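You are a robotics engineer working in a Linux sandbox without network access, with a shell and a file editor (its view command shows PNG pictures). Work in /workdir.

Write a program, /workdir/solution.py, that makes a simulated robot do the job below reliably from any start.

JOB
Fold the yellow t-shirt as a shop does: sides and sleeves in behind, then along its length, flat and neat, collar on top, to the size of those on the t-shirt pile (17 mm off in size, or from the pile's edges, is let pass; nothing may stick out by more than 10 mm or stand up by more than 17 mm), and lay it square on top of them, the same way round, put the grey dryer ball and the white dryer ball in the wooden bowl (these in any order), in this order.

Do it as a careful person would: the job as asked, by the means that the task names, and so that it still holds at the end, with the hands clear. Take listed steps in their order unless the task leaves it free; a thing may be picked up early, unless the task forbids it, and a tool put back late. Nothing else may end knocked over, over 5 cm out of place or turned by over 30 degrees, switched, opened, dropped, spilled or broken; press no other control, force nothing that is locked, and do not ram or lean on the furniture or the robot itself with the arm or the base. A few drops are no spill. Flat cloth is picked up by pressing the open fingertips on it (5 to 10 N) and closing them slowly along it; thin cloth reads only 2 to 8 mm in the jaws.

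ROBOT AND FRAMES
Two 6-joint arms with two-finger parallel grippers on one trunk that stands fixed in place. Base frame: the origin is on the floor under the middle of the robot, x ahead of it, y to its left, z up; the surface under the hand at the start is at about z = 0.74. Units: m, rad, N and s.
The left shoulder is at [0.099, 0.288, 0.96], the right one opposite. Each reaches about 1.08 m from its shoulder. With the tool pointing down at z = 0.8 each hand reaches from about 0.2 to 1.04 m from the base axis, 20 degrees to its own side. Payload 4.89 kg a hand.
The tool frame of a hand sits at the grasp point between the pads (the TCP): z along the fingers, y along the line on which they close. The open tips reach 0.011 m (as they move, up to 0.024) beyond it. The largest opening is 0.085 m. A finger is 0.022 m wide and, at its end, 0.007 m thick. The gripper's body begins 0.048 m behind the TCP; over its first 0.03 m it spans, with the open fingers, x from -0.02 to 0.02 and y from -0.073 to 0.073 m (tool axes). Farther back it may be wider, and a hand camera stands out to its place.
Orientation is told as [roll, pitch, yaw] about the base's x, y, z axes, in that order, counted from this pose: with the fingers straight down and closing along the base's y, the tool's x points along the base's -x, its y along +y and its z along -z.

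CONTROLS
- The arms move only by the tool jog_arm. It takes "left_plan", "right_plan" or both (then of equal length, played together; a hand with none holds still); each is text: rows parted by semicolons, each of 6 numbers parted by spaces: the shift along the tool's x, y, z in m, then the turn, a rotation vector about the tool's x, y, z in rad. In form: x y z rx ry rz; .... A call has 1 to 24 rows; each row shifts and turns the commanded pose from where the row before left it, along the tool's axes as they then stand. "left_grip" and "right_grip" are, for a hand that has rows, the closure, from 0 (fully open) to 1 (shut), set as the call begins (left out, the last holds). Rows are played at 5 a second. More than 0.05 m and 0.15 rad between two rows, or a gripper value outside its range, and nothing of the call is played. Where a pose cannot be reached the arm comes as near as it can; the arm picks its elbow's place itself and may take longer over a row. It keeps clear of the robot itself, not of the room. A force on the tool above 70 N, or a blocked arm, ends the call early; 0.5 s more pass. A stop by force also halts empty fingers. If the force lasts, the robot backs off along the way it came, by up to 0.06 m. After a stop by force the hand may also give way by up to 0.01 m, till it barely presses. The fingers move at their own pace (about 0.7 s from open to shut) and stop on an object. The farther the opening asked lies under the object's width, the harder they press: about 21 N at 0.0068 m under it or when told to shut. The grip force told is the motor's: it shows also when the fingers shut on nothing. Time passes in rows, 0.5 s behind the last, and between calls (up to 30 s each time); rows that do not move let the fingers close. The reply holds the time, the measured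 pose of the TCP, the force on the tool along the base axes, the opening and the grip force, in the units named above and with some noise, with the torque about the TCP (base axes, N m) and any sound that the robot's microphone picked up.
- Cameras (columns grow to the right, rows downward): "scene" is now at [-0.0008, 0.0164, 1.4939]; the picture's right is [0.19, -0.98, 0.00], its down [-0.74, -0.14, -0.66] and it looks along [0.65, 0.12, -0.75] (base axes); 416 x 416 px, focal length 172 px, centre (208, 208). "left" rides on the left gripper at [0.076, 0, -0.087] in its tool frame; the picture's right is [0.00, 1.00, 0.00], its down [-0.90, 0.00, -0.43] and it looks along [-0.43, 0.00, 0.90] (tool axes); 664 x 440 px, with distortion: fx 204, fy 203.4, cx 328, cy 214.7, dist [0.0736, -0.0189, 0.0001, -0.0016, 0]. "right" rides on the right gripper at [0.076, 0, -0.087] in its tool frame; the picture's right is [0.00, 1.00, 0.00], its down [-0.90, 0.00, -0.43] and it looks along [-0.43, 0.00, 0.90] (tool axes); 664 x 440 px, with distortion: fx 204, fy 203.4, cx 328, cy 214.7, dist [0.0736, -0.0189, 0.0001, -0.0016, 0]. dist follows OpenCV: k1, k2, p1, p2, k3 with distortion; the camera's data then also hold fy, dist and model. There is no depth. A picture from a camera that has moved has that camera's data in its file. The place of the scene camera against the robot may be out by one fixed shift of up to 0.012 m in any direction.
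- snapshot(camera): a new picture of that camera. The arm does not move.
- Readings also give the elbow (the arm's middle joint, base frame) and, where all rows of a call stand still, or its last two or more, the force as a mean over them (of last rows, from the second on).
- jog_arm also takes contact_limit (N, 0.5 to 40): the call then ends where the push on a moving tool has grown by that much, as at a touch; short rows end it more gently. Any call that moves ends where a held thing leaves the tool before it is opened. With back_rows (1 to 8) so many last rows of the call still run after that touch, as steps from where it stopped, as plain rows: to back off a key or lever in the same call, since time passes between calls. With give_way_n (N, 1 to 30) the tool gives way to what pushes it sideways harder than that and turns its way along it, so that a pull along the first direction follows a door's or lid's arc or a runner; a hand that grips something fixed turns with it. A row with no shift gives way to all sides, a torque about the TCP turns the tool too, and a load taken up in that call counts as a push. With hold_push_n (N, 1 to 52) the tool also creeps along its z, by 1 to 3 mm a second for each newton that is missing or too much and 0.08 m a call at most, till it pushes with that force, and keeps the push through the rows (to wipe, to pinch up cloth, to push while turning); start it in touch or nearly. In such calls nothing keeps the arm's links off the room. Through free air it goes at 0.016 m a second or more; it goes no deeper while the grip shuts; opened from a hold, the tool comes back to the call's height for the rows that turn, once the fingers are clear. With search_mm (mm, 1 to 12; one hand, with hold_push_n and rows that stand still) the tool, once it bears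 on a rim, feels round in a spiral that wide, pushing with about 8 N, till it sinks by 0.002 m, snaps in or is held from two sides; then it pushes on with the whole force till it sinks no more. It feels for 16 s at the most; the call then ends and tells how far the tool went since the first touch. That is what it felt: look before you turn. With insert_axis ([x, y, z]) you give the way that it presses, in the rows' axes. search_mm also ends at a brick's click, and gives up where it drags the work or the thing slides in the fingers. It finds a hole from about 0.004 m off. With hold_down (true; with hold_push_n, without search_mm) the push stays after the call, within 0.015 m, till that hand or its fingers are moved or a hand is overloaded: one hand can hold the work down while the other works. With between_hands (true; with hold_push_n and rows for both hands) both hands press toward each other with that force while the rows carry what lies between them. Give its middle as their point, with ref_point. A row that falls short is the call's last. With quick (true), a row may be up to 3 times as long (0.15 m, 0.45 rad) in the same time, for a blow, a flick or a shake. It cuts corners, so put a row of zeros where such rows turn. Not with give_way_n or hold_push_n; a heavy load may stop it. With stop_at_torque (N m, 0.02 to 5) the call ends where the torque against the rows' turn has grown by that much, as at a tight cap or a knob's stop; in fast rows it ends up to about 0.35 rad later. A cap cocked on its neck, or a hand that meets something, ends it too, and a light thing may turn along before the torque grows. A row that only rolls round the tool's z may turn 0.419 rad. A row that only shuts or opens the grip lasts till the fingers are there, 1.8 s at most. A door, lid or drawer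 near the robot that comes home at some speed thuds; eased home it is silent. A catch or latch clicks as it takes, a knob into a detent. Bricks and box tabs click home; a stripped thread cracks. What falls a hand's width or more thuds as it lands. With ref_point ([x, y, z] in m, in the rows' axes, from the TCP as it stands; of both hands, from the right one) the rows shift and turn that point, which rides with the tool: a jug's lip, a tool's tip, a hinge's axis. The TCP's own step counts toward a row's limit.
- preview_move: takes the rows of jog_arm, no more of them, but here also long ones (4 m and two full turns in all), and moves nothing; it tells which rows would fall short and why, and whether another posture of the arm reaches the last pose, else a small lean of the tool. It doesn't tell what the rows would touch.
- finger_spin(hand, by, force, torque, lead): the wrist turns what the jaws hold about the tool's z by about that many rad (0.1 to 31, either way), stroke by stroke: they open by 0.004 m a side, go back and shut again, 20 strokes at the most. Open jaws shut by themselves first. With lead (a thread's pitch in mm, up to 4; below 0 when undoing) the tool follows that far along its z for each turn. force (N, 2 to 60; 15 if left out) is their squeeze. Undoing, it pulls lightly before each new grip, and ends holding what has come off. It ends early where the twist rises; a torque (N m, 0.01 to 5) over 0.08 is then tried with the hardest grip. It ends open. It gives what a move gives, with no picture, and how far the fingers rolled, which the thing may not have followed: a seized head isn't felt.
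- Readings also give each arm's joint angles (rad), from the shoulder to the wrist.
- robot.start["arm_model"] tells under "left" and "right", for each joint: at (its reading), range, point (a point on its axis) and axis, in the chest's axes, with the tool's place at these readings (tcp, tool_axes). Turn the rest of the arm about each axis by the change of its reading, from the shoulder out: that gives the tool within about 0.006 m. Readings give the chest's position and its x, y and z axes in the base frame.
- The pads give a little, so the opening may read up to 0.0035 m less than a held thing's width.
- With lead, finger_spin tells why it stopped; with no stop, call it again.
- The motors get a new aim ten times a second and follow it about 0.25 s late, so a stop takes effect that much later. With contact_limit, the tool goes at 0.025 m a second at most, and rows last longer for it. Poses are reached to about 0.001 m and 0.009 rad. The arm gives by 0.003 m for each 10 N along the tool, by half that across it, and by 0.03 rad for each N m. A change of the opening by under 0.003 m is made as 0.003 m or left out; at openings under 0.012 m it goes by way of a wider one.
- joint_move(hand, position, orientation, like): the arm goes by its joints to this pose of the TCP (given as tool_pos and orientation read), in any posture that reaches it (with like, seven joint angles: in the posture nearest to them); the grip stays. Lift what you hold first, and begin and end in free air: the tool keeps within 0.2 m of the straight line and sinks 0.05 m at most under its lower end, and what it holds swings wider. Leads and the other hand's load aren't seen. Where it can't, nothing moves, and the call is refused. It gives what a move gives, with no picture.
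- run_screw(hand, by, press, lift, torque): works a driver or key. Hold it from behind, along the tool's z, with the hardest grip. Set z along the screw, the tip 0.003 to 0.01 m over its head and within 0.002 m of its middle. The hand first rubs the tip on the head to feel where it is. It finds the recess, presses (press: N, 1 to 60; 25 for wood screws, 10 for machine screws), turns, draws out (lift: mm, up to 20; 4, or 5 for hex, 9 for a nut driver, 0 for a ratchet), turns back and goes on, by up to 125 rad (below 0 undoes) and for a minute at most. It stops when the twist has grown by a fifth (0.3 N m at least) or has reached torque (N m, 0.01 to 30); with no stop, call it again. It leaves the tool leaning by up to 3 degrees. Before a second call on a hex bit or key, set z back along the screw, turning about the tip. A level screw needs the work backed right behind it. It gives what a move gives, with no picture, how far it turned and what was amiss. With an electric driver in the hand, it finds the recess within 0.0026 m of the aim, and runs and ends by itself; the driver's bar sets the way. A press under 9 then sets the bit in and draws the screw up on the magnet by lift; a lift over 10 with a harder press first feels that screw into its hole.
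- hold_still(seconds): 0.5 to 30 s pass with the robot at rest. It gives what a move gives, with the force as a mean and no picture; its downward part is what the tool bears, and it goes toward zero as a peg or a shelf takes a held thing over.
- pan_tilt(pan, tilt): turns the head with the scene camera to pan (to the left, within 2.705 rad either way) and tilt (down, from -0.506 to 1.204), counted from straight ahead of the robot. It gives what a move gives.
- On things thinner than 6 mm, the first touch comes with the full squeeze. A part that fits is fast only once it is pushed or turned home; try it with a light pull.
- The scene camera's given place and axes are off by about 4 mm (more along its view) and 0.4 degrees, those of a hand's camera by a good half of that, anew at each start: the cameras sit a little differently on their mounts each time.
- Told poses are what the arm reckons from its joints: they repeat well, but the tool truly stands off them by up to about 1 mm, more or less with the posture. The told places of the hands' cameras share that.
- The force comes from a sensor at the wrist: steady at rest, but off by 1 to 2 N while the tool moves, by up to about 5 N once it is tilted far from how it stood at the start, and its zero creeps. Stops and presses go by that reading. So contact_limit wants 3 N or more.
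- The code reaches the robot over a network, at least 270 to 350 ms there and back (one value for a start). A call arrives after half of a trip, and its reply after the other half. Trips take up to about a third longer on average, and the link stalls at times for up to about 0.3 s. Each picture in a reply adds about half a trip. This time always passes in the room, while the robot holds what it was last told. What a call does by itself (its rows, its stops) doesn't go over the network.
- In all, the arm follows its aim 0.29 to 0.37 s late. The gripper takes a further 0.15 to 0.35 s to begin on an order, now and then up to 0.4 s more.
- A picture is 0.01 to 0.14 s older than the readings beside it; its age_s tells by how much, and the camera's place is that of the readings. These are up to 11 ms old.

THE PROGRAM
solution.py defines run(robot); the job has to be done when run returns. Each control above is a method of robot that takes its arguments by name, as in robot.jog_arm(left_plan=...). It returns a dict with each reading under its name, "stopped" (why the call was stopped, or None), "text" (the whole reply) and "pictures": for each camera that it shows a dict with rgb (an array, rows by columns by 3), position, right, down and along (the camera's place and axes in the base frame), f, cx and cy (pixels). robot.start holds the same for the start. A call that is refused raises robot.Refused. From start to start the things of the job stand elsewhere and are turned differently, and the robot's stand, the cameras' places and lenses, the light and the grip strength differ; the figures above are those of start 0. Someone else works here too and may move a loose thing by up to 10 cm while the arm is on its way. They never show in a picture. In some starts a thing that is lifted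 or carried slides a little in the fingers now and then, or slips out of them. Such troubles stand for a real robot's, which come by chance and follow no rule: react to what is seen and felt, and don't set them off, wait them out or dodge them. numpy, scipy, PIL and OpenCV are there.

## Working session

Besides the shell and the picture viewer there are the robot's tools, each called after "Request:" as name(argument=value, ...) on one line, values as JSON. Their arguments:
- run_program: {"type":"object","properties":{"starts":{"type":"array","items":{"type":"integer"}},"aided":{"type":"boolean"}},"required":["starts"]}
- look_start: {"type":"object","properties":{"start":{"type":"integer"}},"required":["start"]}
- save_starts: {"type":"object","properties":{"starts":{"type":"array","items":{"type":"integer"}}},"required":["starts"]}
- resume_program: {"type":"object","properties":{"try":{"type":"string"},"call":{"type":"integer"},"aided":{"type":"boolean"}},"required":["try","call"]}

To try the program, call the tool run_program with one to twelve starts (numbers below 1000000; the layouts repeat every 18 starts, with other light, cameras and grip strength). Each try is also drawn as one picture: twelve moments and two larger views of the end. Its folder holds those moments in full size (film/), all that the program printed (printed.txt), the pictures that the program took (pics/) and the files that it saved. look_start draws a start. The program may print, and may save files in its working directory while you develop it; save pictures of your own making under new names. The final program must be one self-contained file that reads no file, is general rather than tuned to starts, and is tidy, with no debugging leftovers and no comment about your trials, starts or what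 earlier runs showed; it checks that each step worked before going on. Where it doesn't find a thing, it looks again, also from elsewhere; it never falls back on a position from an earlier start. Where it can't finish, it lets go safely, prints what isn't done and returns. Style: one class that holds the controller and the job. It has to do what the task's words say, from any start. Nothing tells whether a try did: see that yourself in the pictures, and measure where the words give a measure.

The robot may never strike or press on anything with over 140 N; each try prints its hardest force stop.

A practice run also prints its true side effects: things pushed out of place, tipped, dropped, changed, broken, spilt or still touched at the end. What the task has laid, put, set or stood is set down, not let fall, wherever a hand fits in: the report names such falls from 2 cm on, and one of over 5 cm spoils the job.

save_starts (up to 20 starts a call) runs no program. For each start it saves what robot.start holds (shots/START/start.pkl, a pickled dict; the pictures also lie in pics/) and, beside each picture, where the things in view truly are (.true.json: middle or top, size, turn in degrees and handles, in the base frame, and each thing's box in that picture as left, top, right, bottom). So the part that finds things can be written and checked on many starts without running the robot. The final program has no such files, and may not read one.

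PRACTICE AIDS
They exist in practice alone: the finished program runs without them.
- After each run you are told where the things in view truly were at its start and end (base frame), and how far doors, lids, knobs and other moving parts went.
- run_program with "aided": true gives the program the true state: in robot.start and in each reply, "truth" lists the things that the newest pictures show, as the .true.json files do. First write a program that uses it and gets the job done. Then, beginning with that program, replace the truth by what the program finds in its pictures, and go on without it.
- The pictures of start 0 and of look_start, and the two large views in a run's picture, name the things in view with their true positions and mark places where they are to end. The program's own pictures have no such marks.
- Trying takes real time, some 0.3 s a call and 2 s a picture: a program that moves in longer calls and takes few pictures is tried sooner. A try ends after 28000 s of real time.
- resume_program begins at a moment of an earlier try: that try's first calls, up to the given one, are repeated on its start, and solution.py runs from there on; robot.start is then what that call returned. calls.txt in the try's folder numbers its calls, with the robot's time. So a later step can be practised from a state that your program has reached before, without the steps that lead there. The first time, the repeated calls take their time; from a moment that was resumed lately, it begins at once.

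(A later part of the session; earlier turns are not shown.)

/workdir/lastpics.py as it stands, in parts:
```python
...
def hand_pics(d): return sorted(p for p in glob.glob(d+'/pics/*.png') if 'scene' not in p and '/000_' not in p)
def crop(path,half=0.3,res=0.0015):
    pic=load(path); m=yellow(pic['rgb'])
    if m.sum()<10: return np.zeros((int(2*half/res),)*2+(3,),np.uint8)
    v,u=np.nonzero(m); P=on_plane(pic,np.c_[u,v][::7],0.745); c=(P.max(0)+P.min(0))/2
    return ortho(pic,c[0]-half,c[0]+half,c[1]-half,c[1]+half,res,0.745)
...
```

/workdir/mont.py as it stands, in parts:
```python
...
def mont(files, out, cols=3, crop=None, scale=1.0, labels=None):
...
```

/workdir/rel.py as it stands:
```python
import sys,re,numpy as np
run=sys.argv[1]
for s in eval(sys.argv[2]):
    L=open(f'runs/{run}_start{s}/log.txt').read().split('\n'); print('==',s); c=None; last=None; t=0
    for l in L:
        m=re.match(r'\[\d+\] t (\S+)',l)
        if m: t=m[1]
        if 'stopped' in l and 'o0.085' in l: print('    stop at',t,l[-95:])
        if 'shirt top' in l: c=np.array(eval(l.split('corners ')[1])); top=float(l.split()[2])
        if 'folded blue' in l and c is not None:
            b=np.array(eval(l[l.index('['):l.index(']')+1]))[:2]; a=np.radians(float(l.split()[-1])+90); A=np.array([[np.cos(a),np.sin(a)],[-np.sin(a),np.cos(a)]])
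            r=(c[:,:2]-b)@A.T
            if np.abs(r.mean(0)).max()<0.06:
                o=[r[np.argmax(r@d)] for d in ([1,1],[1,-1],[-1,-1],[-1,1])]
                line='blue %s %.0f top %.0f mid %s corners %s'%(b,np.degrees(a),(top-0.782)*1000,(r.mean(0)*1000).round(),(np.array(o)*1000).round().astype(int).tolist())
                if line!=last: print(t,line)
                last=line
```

View /workdir/v/a.png

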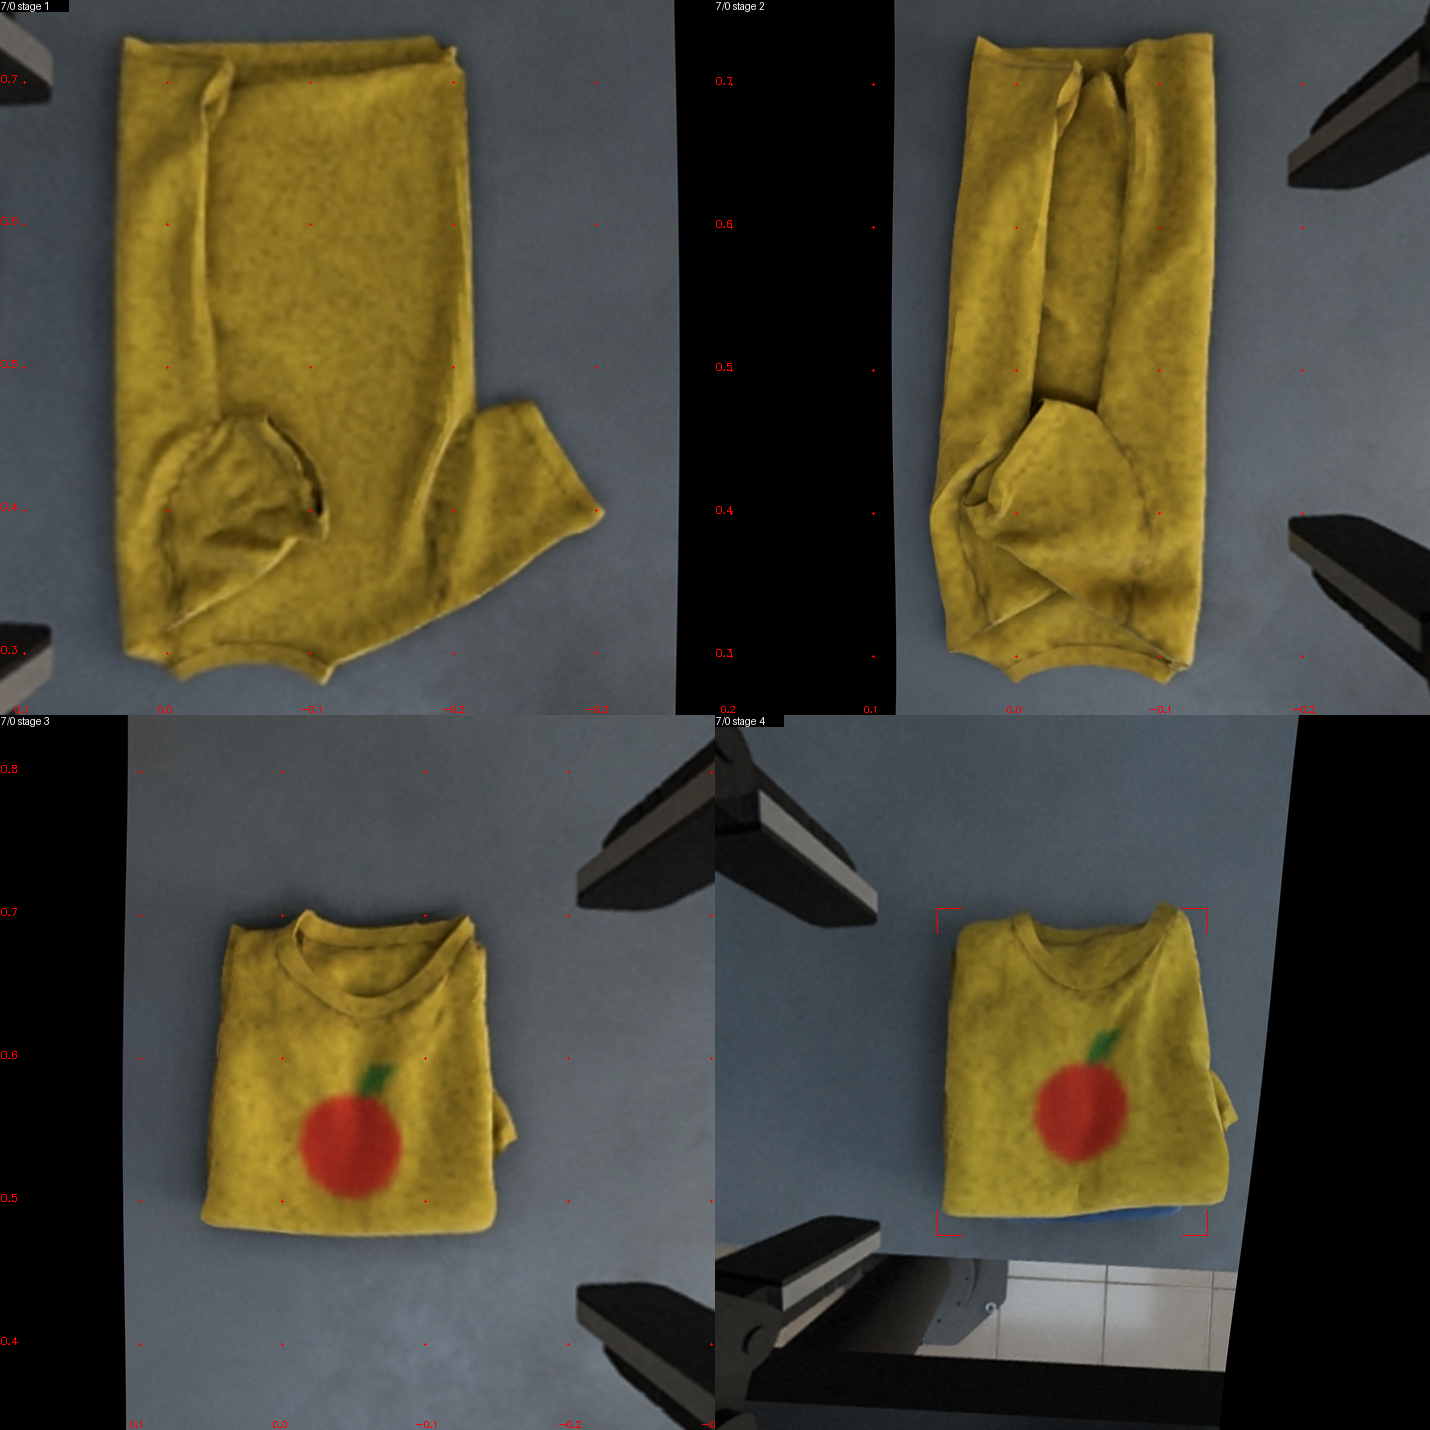

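```bash
cd /workdir; export OMP_NUM_THREADS=1 OPENBLAS_NUM_THREADS=1; cat > swing.py <<'E'
import glob,re,numpy as np,sys
for d in sorted(glob.glob('runs/02[1-5]_start*')):
    L=open(d+'/log.txt').read().split('\n'); cur=None; st=0; out=[]
    for l in L:
        if 'shirt top' in l:
            own=np.array(eval(l.split('own ')[1].split(' neck')[0])); neck=np.array(eval(l.split('neck ')[1].split(' corners')[0])); cur=(own,neck,float(l.split()[2]))
        m=re.match(r'box \[\s*(\S+)\s+(\S+)\s*\] widths \[(.*)\] stray (\S+)',l)
        if m and cur:
            a=float(m[1])
            if a>0.38: strip=cur; st=1; sb=l
            elif st==1 and cur[2]<0.81:
                st=0; h0=strip[0][:2].mean(0); h1=cur[0][:2].mean(0)
                print(d[5:].ljust(14),'hem dx %.3f dy %.3f'%tuple((h1-h0)[:2]),'neck dy %.3f'%(cur[1][1]-strip[1][1]),'neck-hem after %.3f'%(cur[1][1]-h1[1]),'slv y-hem',(cur[0][2:,1]-h1[1]).round(3),'| strip',sb.split('widths')[1],'| pk',l[4:])
E
python3 swing.py
```

```text
023_start1     hem dx -0.035 dy 0.003 neck dy 0.015 neck-hem after -0.015 slv y-hem [-0.008 -0.062] | strip  [0.1718 0.1725] stray 0.0034 | pk [0.2193 0.1797] widths [0.1892 0.1702] stray 0.0017
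023_start10    hem dx -0.066 dy 0.009 neck dy 0.001 neck-hem after -0.002 slv y-hem [ 0.037 -0.059] | strip  [0.1786 0.1778] stray 0.0025 | pk [0.222  0.1834] widths [0.1879 0.1789] stray 0.0024
023_start11    hem dx -0.056 dy 0.007 neck dy -0.018 neck-hem after -0.033 slv y-hem [ 0.024 -0.027] | strip  [0.1692 0.1784] stray 0.0028 | pk [0.2321 0.1823] widths [0.182  0.1827] stray 0.0028
023_start13    hem dx -0.092 dy -0.003 neck dy 0.007 neck-hem after -0.012 slv y-hem [-0.056 -0.06 ] | strip  [0.1815 0.1777] stray 0.0024 | pk [0.2239 0.1877] widths [0.1937 0.1817] stray 0.0019
023_start17    hem dx -0.200 dy 0.026 neck dy -0.005 neck-hem after -0.024 slv y-hem [ 0.006 -0.096] | strip  [0.1689 0.1746] stray 0.0025 | pk [0.2339 0.1901] widths [0.1892 0.1911] stray 0.0058
023_start18    hem dx -0.030 dy 0.000 neck dy -0.024 neck-hem after -0.039 slv y-hem [ 0.05  -0.062] | strip  [0.1661 0.178 ] stray 0.004 | pk [0.2216 0.1762] widths [0.1788 0.1735] stray 0.0019
023_start3     hem dx -0.031 dy -0.010 neck dy 0.007 neck-hem after 0.002 slv y-hem [-0.006 -0.036] | strip  [0.1734 0.1756] stray 0.0058 | pk [0.2196 0.1832] widths [0.1833 0.1831] stray 0.0043
023_start4     hem dx -0.073 dy 0.007 neck dy -0.001 neck-hem after -0.018 slv y-hem [ 0.026 -0.046] | strip  [0.176  0.1738] stray 0.0013 | pk [0.226  0.1808] widths [0.188  0.1737] stray 0.0038
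023_start6     hem dx -0.038 dy 0.002 neck dy 0.002 neck-hem after -0.007 slv y-hem [ 0.054 -0.048] | strip  [0.1751 0.1768] stray 0.0026 | pk [0.2296 0.1782] widths [0.1842 0.1722] stray 0.0027
023_start7     hem dx -0.030 dy -0.002 neck dy -0.007 neck-hem after 0.006 slv y-hem [-0.032 -0.037] | strip  [0.176  0.1736] stray 0.002 | pk [0.224  0.1796] widths [0.1835 0.1757] stray 0.002
023_start9     hem dx -0.083 dy -0.011 neck dy 0.009 neck-hem after 0.008 slv y-hem [ 0.009 -0.05 ] | strip  [0.1708 0.1726] stray 0.0019 | pk [0.2171 0.1753] widths [0.1813 0.1694] stray 0.0011
025_start1     hem dx -0.039 dy -0.010 neck dy 0.019 neck-hem after 0.004 slv y-hem [-0.01  -0.034] | strip  [0.164  0.1733] stray 0.0038 | pk [0.2274 0.167 ] widths [0.1783 0.1557] stray 0.0033
025_start10    hem dx -0.033 dy -0.004 neck dy 0.019 neck-hem after 0.001 slv y-hem [ 0.042 -0.056] | strip  [0.1715 0.1764] stray 0.0031 | pk [0.2057 0.1799] widths [0.1825 0.1772] stray 0.0026
025_start10    hem dx -0.042 dy 0.007 neck dy -0.020 neck-hem after 0.020 slv y-hem [-0.021 -0.037] | strip  [0.1817 0.1876] stray 0.0027 | pk [0.2169 0.1938] widths [0.206  0.1815] stray 0.0023
025_start13    hem dx -0.111 dy 0.010 neck dy -0.021 neck-hem after -0.029 slv y-hem [-0.046 -0.048] | strip  [0.1729 0.1755] stray 0.0039 | pk [0.2271 0.1826] widths [0.1815 0.1837] stray 0.0027
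025_start17    hem dx -0.198 dy 0.000 neck dy 0.043 neck-hem after 0.029 slv y-hem [-0.026 -0.022] | strip  [0.17   0.1613] stray 0.0023 | pk [0.2422 0.1871] widths [0.176  0.1983] stray 0.0026
025_start2     hem dx -0.128 dy -0.002 neck dy -0.003 neck-hem after -0.007 slv y-hem [ 0.06  -0.056] | strip  [0.1679 0.1659] stray 0.0021 | pk [0.2332 0.1676] widths [0.1763 0.1588] stray 0.0016
025_start25    hem dx -0.036 dy -0.005 neck dy 0.016 neck-hem after 0.003 slv y-hem [-0.006 -0.007] | strip  [0.1686 0.1767] stray 0.0029 | pk [0.228  0.1831] widths [0.1845 0.1817] stray 0.0021
025_start3     hem dx -0.035 dy -0.003 neck dy -0.006 neck-hem after -0.028 slv y-hem [-0.056 -0.048] | strip  [0.1717 0.1806] stray 0.0033 | pk [0.2075 0.1776] widths [0.1838 0.1714] stray 0.0074
025_start35    hem dx -0.196 dy 0.003 neck dy 0.011 neck-hem after 0.007 slv y-hem [-0.062 -0.049] | strip  [0.1497 0.17  ] stray 0.0036 | pk [0.2172 0.1638] widths [0.1715 0.156 ] stray 0.004
025_start4     hem dx -0.063 dy -0.005 neck dy -0.003 neck-hem after 0.003 slv y-hem [ 0.054 -0.038] | strip  [0.1771 0.1824] stray 0.0019 | pk [0.2232 0.186 ] widths [0.1941 0.1779] stray 0.0022
025_start4     hem dx -0.065 dy -0.003 neck dy 0.007 neck-hem after -0.011 slv y-hem [-0.044  0.026] | strip  [0.1727 0.1828] stray 0.0027 | pk [0.2227 0.1831] widths [0.1899 0.1763] stray 0.004
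025_start5     hem dx -0.171 dy -0.007 neck dy -0.005 neck-hem after 0.004 slv y-hem [ 0.072 -0.046] | strip  [0.1661 0.153 ] stray 0.0027 | pk [0.209  0.1658] widths [0.1731 0.1585] stray 0.0027
025_start7     hem dx -0.032 dy 0.004 neck dy -0.015 neck-hem after -0.009 slv y-hem [-0.094  0.05 ] | strip  [0.1729 0.1919] stray 0.0031 | pk [0.2264 0.1928] widths [0.2076 0.1779] stray 0.0162
025_start9     hem dx -0.102 dy 0.001 neck dy 0.005 neck-hem after -0.003 slv y-hem [-0.045 -0.024] | strip  [0.1704 0.1737] stray 0.0017 | pk [0.2262 0.1702] widths [0.1779 0.1625] stray 0.0031
025_start9     hem dx -0.110 dy -0.003 neck dy -0.005 neck-hem after -0.009 slv y-hem [-0.006 -0.032] | strip  [0.1769 0.1811] stray 0.0037 | pk [0.2269 0.1838] widths [0.1943 0.1733] stray 0.0019
```

```bash
cd /workdir; export OMP_NUM_THREADS=1 OPENBLAS_NUM_THREADS=1; cat seen.py; cat > redo.py <<'E'
from seen import *
# redo.py RUN starts res cols half first(n skipped): all spreading pictures
run=sys.argv[1]; ims=[];Ls=[]; res=float(sys.argv[3]); cols=int(sys.argv[4]); half=float(sys.argv[5]); skip=int(sys.argv[6])
for s in eval(sys.argv[2]):
    d=f'runs/{run}_start{s}'; H=hand_pics(d); L=open(d+'/log.txt').read().split('\n'); row=[]
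    for i,l in enumerate(L):
        m=re.findall(r'PIC#(\d+)',l)
        if m: last=int(m[0])
        if l.startswith('fit'):
            nxt=[x.split()[0] for x in L[i+1:i+8] if x.split()[:1] and x.split()[0] in('hem','sleeves','ends','drag') and 'None' not in x]
            row.append((last,'%d %s %s'%(s,l.split()[1],nxt[:1])))
    row=row[skip:skip+cols]
    for k,t in row: ims.append(crop(H[k],half,res)); Ls.append(t)
    for _ in range(cols-len(row)): ims.append(np.zeros((10,10,3),np.uint8)); Ls.append('')
mont(ims,'v/a.png',cols=cols,labels=Ls)
E
python3 redo.py 025 '[35,1,3,17,2,9]' 0.0032 9 0.33 5
```

```text
import sys
from stereo import *
# seen.py RUN starts stages res cols half : stage 0 = flat shirt, 1 first side, 2 strip, 3 packet, 4 on pile ...
def seen(d):
    L=open(d+'/log.txt').read().split('\n'); out=[]; last=None; zero=0
    for l in L:
        m=re.findall(r'PIC#(\d+)',l)
        if m: last=int(m[0])
        if l=='SEEN': out.append(last)
        if l.startswith('fit'): zero=len(out)-1
    return out,zero
def pile_at(d,k):
    t=open(d+'/log.txt').read(); e=t.find('PIC#%d '%(k+1)); t=t[:e] if e>0 else t
    m=re.findall(r'folded blue t-shirt \[([^\]]*)\] (\S+)',t)[-1]
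    return np.array(eval(m[0]))[:2],np.radians(float(m[1])+90)
def on_pile(path,mid,ang,half,res,z=0.797):
    pic=load(path); u=np.array([np.cos(ang),np.sin(ang)]); v=np.array([-u[1],u[0]]); s=np.arange(half,-half,-res)
    P=mid+s[:,None,None]*u+s[None,:,None]*v
    uv=project(pic,np.dstack([P,np.full(P.shape[:2],z)])).astype(np.float32)
    im=cv2.remap(pic['rgb'],uv[...,0],uv[...,1],cv2.INTER_CUBIC); c=half/res
    for a,b,col in ((0.1145,0.0945,(255,0,0)),):
        for sx in (1,-1):
            for sy in (1,-1):
                p=(int(c+sy*b/res),int(c+sx*a/res)); cv2.line(im,p,(p[0]-sy*25,p[1]),col); cv2.line(im,p,(p[0],p[1]-sx*25),col)
    return im
if __name__=='__main__':
    run=sys.argv[1]; ims=[];L=[]; res=float(sys.argv[4]); half=float(sys.argv[6])
    for s in eval(sys.argv[2]):
        d=f'runs/{run}_start{s}'; P,z=seen(d); H=hand_pics(d)
        for st in eval(sys.argv[3]):
            if z+st>=len(P): ims.append(np.zeros((10,10,3),np.uint8)); L.append(''); continue
            k=P[z+st]
            ims.append(on_pile(H[k],*pile_at(d,k),half,res) if st>=4 else crop(H[k],half,res)); L.append('%d stage %d'%(s,st))
    mont(ims,'v/a.png',cols=int(sys.argv[5]),labels=L)
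```

View /workdir/v/a.png

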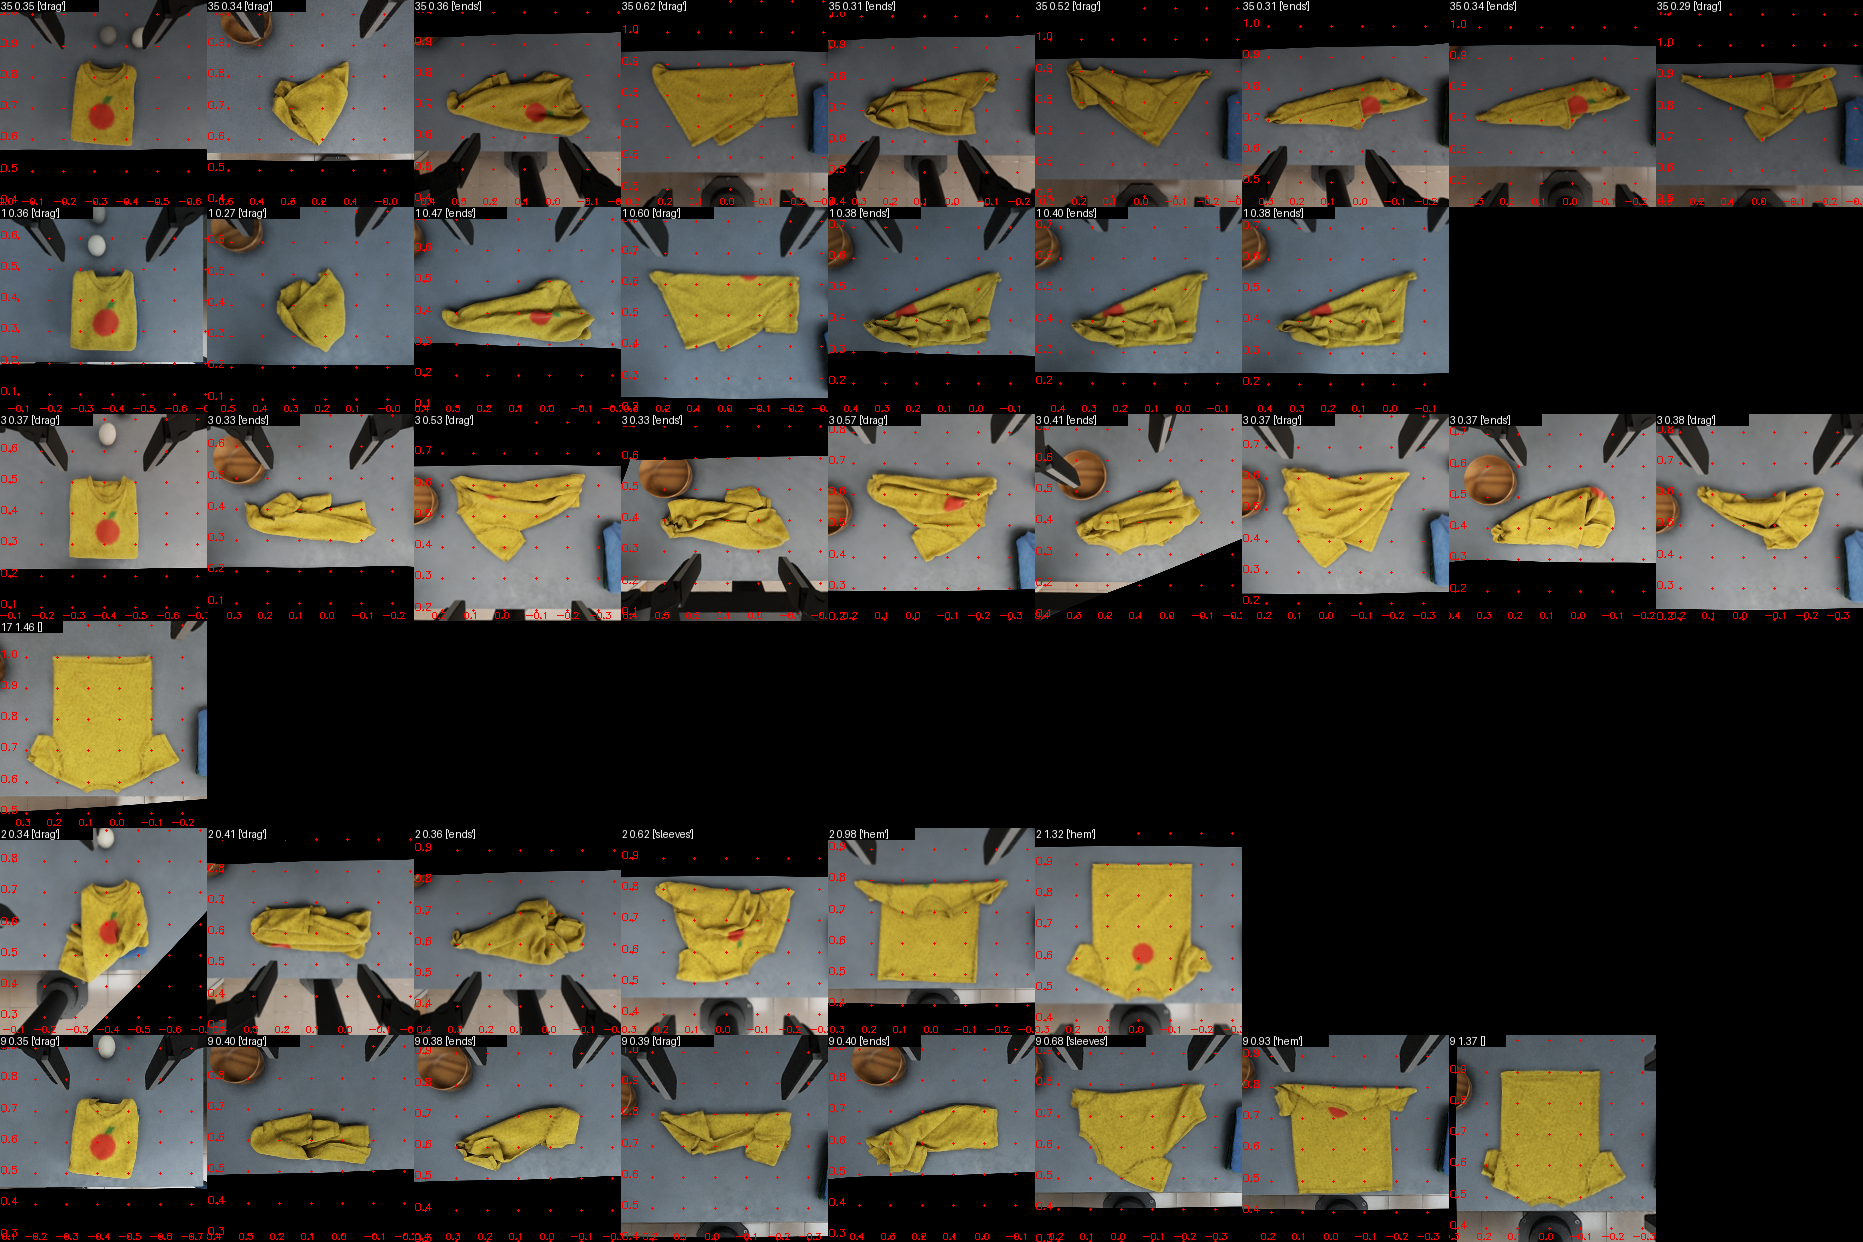

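```bash
cd /workdir; export OMP_NUM_THREADS=1 OPENBLAS_NUM_THREADS=1; for s in 13 7; do echo == $s; grep -n "o0.085\|folded blue\|green\|SURVEY" runs/025_start$s/log.txt | grep -v "0.99, 0.0, 0.0, 0.0\].*0.99, 0.0" | awk -F: '$1>165' | grep "0\.741,\|folded blue\|0\.743," | cut -c1-210 | uniq -f1 | head -40; done; python3 rel.py 025 '[13,7,5]'
```

```text
== 13
180:       folded blue t-shirt [0.605, -0.811, 0.771] -88.0
204:[2155] t 201.4 n4 o0.085  |r [0.608, -0.932, 0.741, -1.511, 0.018, -0.299] F2.5 w0.0848
205:[2187] t 213.8 n19 o0.085  |r [0.605, -0.647, 0.741, -1.541, 0.009, -0.3] F1.8 w0.0852
206:[2224] t 226.2 n19 o0.085  |r [0.601, -0.362, 0.741, -1.571, 0.0, -0.3] F1.0 w0.0848
207:[2228] t 227.6 n2 o0.085  |r [0.601, -0.392, 0.743, -1.571, 0.0, -0.3] F0.6 w0.0848
214:       folded blue t-shirt [0.595, -0.269, 0.771] -87.0
394:[3233] t 382.6 n4 o0.085  |r [0.587, -0.14, 0.741, -1.494, -0.023, 0.299] F1.3 w0.0852
395:[3628] t 395.4 n20 o0.085  |r [0.591, -0.434, 0.741, -1.503, -0.02, 0.299] F2.6 w0.0852
404:       folded blue t-shirt [0.603, -0.574, 0.771] -87.0
408:[3734] t 407.2 n4 o0.085  |r [0.591, -0.441, 0.741, -1.512, -0.018, 0.299] F0.6 w0.0852
409:[4193] t 418.7 n19 o0.085 stopped in row 19 (right hand): the force on the tool changed by as much as was asked; the |r [0.595, -0.693, 0.741, -1.515, -0.017, 0.298] F-0.9 w0.0852
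410:[4197] t 420.1 n2 o0.085  |r [0.594, -0.663, 0.743, -1.515, -0.017, 0.298] F-0.8 w0.0852
417:       folded blue t-shirt [0.61, -0.795, 0.771] -87.0
== 7
179:       folded blue t-shirt [0.419, -0.775, 0.771] -78.0
203:[2091] t 194.9 n4 o0.085  |r [0.443, -0.899, 0.741, -1.335, 0.07, -0.292] F-0.6 w0.0852
204:[2121] t 206.7 n18 o0.085  |r [0.428, -0.631, 0.741, -1.456, 0.034, -0.296] F-1.8 w0.0852
205:[2147] t 217.9 n17 o0.085  |r [0.414, -0.378, 0.741, -1.571, 0.0, -0.3] F-0.8 w0.0852
206:[2151] t 219.4 n2 o0.085  |r [0.414, -0.408, 0.743, -1.571, 0.0, -0.3] F-1.7 w0.0852
213:       folded blue t-shirt [0.405, -0.282, 0.771] -87.0
392:[3311] t 369.8 n4 o0.085  |r [0.389, -0.156, 0.741, -1.495, -0.023, 0.299] F1.8 w0.0852
393:[3643] t 381.4 n18 o0.085  |r [0.391, -0.421, 0.741, -1.415, -0.046, 0.295] F-0.2 w0.0852
394:[3757] t 385.2 n18 o0.085 stopped in row 5 (right hand): the force on the tool changed by as much as was asked; the  |r [0.389, -0.483, 0.741, -1.405, -0.05, 0.296] F-0.3 w0.0852
395:[3762] t 386.6 n2 o0.085  |r [0.382, -0.454, 0.743, -1.405, -0.05, 0.296] F-0.3 w0.0852
402:       folded blue t-shirt [0.426, -0.58, 0.771] -81.0
406:[3775] t 394.7 n4 o0.085  |r [0.403, -0.473, 0.741, -1.368, -0.061, 0.294] F0.0 w0.0852
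407:[4016] t 401.6 n15 o0.085 stopped in row 11 (right hand): the force on the tool changed by as much as was asked; the |r [0.397, -0.61, 0.741, -1.346, -0.071, 0.294] F-0.1 w0.0852
408:[4027] t 403.0 n2 o0.085  |r [0.39, -0.581, 0.743, -1.346, -0.071, 0.294] F-0.4 w0.0852
415:       folded blue t-shirt [0.435, -0.706, 0.771] -77.0
419:[4043] t 410.7 n4 o0.085  |r [0.406, -0.608, 0.741, -1.311, -0.077, 0.29] F-0.2 w0.0852
420:[4196] t 414.8 n6 o0.085  |r [0.392, -0.686, 0.741, -1.334, -0.07, 0.292] F0.1 w0.0852
421:[4210] t 416.2 n2 o0.085  |r [0.385, -0.657, 0.743, -1.334, -0.07, 0.292] F0.4 w0.0852
428:       folded blue t-shirt [0.433, -0.776, 0.771] -76.0
432:[4224] t 424.0 n4 o0.085  |r [0.47, -0.92, 0.741, -1.295, 0.082, -0.289] F-0.7 w0.0852
433:[4288] t 427.4 n5 o0.085  |r [0.436, -0.87, 0.741, -1.334, 0.07, -0.292] F-1.1 w0.0852
434:[4326] t 428.9 n2 o0.085  |r [0.443, -0.899, 0.743, -1.334, 0.07, -0.292] F-1.7 w0.0852
441:       folded blue t-shirt [0.428, -0.766, 0.771] -77.0
471:[4360] t 445.2 n2 o0.085  |r [0.62, -0.743, 0.805, 0.0, 0.0, 0.0] F-0.6 w0.0852
472:[4365] t 448.0 n3 o0.085  |r [0.62, -0.743, 0.761, 0.0, 0.0, 0.0] F-0.5 w0.0852
494:       folded blue t-shirt [0.428, -0.766, 0.771] -77.0
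== 13
255.2 blue [ 0.595 -0.269] 3 top 38 mid [-5.  2.] corners [[97, 83], [97, -84], [-108, -79], [-108, 87]]
316.2 blue [ 0.595 -0.269] 3 top 36 mid [-8.  2.] corners [[97, 84], [96, -83], [-112, -79], [-111, 88]]
351.6 blue [ 0.595 -0.269] 3 top 36 mid [-7.  2.] corners [[97, 84], [97, -83], [-112, -79], [-111, 88]]
    stop at 398.2 ged by as much as was asked; the  |r [0.593, -0.471, 0.74, -1.499, -0.021, 0.296] F-0.1 w0.0852
403.2 blue [ 0.603 -0.574] 3 top 36 mid [ -8. -13.] corners [[96, 69], [96, -98], [-112, -94], [-110, 72]]
    stop at 418.7 ged by as much as was asked; the |r [0.595, -0.693, 0.741, -1.515, -0.017, 0.298] F-0.9 w0.0852
423.7 blue [ 0.61  -0.795] 3 top 36 mid [ -8. -23.] corners [[96, 58], [94, -109], [-114, -104], [-111, 63]]
== 7
248.3 blue [ 0.405 -0.282] 3 top 45 mid [9. 3.] corners [[98, 79], [124, -63], [-90, -94], [-95, 91]]
306.5 blue [ 0.405 -0.282] 3 top 38 mid [6. 3.] corners [[97, 81], [122, -62], [-95, -96], [-99, 91]]
340.2 blue [ 0.405 -0.282] 3 top 38 mid [6. 4.] corners [[97, 81], [122, -62], [-95, -96], [-99, 92]]
    stop at 385.2 ged by as much as was asked; the  |r [0.389, -0.483, 0.741, -1.405, -0.05, 0.296] F-0.3 w0.0852
390.2 blue [ 0.426 -0.58 ] 9 top 37 mid [  6. -11.] corners [[96, 66], [121, -77], [-95, -110], [-100, 77]]
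    stop at 401.6 nged by as much as was asked; the |r [0.397, -0.61, 0.741, -1.346, -0.071, 0.294] F-0.1 w0.0852
406.5 blue [ 0.435 -0.706] 13 top 35 mid [  4. -17.] corners [[97, 59], [119, -85], [-99, -116], [-100, 72]]
419.9 blue [ 0.433 -0.776] 14 top 33 mid [  4. -20.] corners [[96, 57], [118, -87], [-99, -119], [-101, 70]]
432.5 blue [ 0.428 -0.766] 13 top 33 mid [  3. -20.] corners [[95, 57], [119, -88], [-100, -116], [-101, 69]]
== 5
275.9 blue [ 0.677 -0.343] -1 top 33 mid [2. 9.] corners [[103, 81], [110, -63], [-104, -75], [-102, 91]]
330.5 blue [ 0.677 -0.343] -1 top 33 mid [1. 9.] corners [[103, 81], [109, -64], [-106, -75], [-104, 92]]
354.6 blue [ 0.664 -0.127] 15 top 33 mid [ 1. 19.] corners [[103, 91], [110, -54], [-105, -65], [-103, 102]]
```

```bash
cd /workdir; export OMP_NUM_THREADS=1 OPENBLAS_NUM_THREADS=1; cat src/y_push.py; for s in 13 7; do echo == $s; grep -n "o0.085\|folded blue" runs/023_start$s/log.txt | grep "0\.74[1-6],\|folded blue" | cut -c1-210 | uniq -f1 | tail -22; done; python3 rel.py 023 '[13,7]'
```

```text
class Exp(Dev):
    cap = 200
    def push(self, goal, lean, height, opening, off=0.0):
        thing = self.things.pop('pile'); side = np.sign(left_of(thing.axis) @ (goal.middle - thing.middle))
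        line = [(thing, 0.03, 0.1, 0.1), (thing, 0.03, height, 0.03)] + [(thing._replace(middle=thing.middle + k * (goal.middle - thing.middle), axis=unit(thing.axis + k * (goal.axis - thing.axis))), 0.0, height, 0.015) for k in (0.1, 0.4, 0.7, 1.0)] + [(goal, 0.03, height + 0.002, 0.03), (goal, 0.04, 0.13, 0.04)]
        stroke = [(at.middle + off * at.axis - side * left_of(at.axis) * (at.half[1] + gap), h, at.axis, -lean * side * left_of(at.axis), step) for at, gap, h, step in line]
        for hand, flip in itertools.product(HANDS[::-1], (0, 1)):
            first = angle_of(stroke[0][2]); turn = wrapped(first + (flip - 0.5) * np.pi)
            legs = [Leg({hand: np.r_[place, self.table + h, turn + wrapped(angle_of(l) - first), ln]}, step, opening, 0, True) for place, h, l, ln, step in stroke]
            start = {other: self.parked(other, [thing.middle, goal.middle]) for other in HANDS} | legs[0].goals
            planned = self.plan(legs[1:], start)[0]
            if planned and self.reach(hand, start[hand], opening):
                F = []
                try:
                    for leg in planned[:5]: self.play([leg]); F.append(self.reply[hand + '_wrist_force'])
                except Halted as e: F.append(str(e)[:60])
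                self.note('PUSH side %+d lean %.2f h %.3f off %.2f' % (side, lean, height, off), F)
                self.shift([hand], np.r_[-0.03 * side * left_of(goal.axis), 0.002], 0.03, opening); self.shift([hand], [0, 0, 0.12], 0.04, opening)
                break
        self.things['pile'] = goal
        self.see('pile', 0.17); p = self.things['pile']
        self.note('RESULT', (p.middle - goal.middle).round(3), round(np.degrees(angle_of(p.axis) - angle_of(goal.axis)), 1))
    def job(self, start):
        self.find_table(); self.survey(['pile', 'bowl'], 2); self.see('pile', 0.17); home = self.things['pile']
        i = STARTS.index(start) if start in STARTS else 0
        for k in range(3):
            lean, height = VAR[(i // 2 + 2 * k + (k == 2)) % 6]
            self.push(self.pile_at(-0.42)._replace(middle=np.array([home.middle[0], -0.42])), lean, height, JAW)
            self.push(home, lean, height, JAW, -0.015)
STARTS = [7, 13, 25, 31, 43, 49, 61, 67, 79, 85, 97, 103]
VAR = [(0.45, 0.004), (0.45, 0.001), (0.25, 0.002), (0.25, 0.006), (0.45, 0.009), (0.1, 0.002)]
== 13
16:       folded blue t-shirt [0.605, -0.811, 0.771] -88.0
192:[2693] t 186.3 n23 o0.085  |r [0.604, -0.647, 0.744, -1.544, 0.012, -0.45] F1.6 w0.0852
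199:       folded blue t-shirt [0.595, -0.303, 0.771] -87.0
214:       folded blue t-shirt [0.596, -0.303, 0.771] -87.0
242:       folded blue t-shirt [0.598, -0.303, 0.771] -87.0
301:[3511] t 265.1 n24 o0.085  |r [0.581, -0.464, 0.744, -1.476, -0.043, 0.448] F17.1 w0.0848
308:       folded blue t-shirt [0.659, -0.776, 0.771] -66.0
338:       folded blue t-shirt [0.66, -0.814, 0.771] -58.0
348:       folded blue t-shirt [0.648, -0.799, 0.771] -80.0
== 7
16:       folded blue t-shirt [0.419, -0.775, 0.771] -78.0
185:[2589] t 182.6 n22 o0.085  |r [0.428, -0.633, 0.744, -1.46, 0.049, -0.444] F4.2 w0.0864
192:       folded blue t-shirt [0.417, -0.301, 0.771] -84.0
294:[3526] t 266.3 n22 o0.085  |r [0.391, -0.448, 0.744, -1.398, -0.077, 0.442] F15.7 w0.0859
303:       folded blue t-shirt [0.44, -0.564, 0.771] -75.0
311:[3602] t 283.1 n22 o0.085  |r [0.391, -0.448, 0.744, -1.398, -0.077, 0.442] F-0.3 w0.0852
318:       folded blue t-shirt [0.441, -0.782, 0.771] -82.0
341:[3724] t 301.6 n5 o0.085  |l [0.6, 0.15, 0.99, 0.0, 0.0, 0.0] F0.6 w0.0852 |r [0.621, -0.746, 0.871, 0.0, 0.0, 0.0] F-0.4 w0.0852
346:       folded blue t-shirt [0.441, -0.782, 0.771] -82.0
348:[3727] t 303.7 n2 o0.085  |r [0.62, -0.744, 0.805, 0.0, 0.0, 0.0] F-0.3 w0.0852
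349:[3731] t 306.4 n3 o0.085  |r [0.62, -0.744, 0.761, 0.0, 0.0, 0.0] F-0.9 w0.0852
371:       folded blue t-shirt [0.441, -0.782, 0.771] -82.0
== 13
217.4 blue [ 0.596 -0.303] 3 top 35 mid [-2. -2.] corners [[99, 90], [101, -84], [-97, -95], [-109, 82]]
228.5 blue [ 0.598 -0.303] 3 top 34 mid [-10.   2.] corners [[88, 92], [93, -82], [-108, -92], [-112, 89]]
235.9 blue [ 0.598 -0.303] 3 top 33 mid [-11.   0.] corners [[86, 92], [92, -83], [-108, -95], [-116, 88]]
272.5 blue [ 0.659 -0.776] 24 top 32 mid [-15. -10.] corners [[87, 78], [88, -96], [-116, -104], [-117, 81]]
282.2 blue [ 0.659 -0.776] 24 top 32 mid [-16.  -9.] corners [[87, 78], [88, -96], [-120, -100], [-117, 81]]
290.9 blue [ 0.659 -0.776] 24 top 32 mid [-15.  -9.] corners [[87, 78], [88, -96], [-120, -99], [-117, 81]]
299.6 blue [ 0.66  -0.814] 32 top 32 mid [-15.  -9.] corners [[87, 79], [89, -96], [-118, -100], [-118, 79]]
308.5 blue [ 0.648 -0.799] 10 top 32 mid [-17.  -7.] corners [[88, 78], [83, -97], [-124, -93], [-117, 86]]
== 7
215.8 blue [ 0.417 -0.301] 6 top 35 mid [-4.  2.] corners [[98, 81], [96, -83], [-106, -82], [-103, 91]]
227.6 blue [ 0.417 -0.301] 6 top 37 mid [-7.  1.] corners [[98, 81], [96, -83], [-108, -83], [-112, 89]]
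235.8 blue [ 0.417 -0.301] 6 top 36 mid [-8.  1.] corners [[97, 81], [95, -83], [-110, -83], [-112, 90]]
    stop at 267.9 ed its limit at 70 N (the reading |r [0.393, -0.475, 0.752, -1.389, -0.109, 0.435] F3.7 w0.0857
272.4 blue [ 0.44  -0.564] 15 top 36 mid [-10. -10.] corners [[96, 68], [90, -98], [-115, -92], [-113, 81]]
290.6 blue [ 0.441 -0.782] 8 top 36 mid [ -9. -10.] corners [[97, 69], [91, -97], [-113, -93], [-113, 80]]
```

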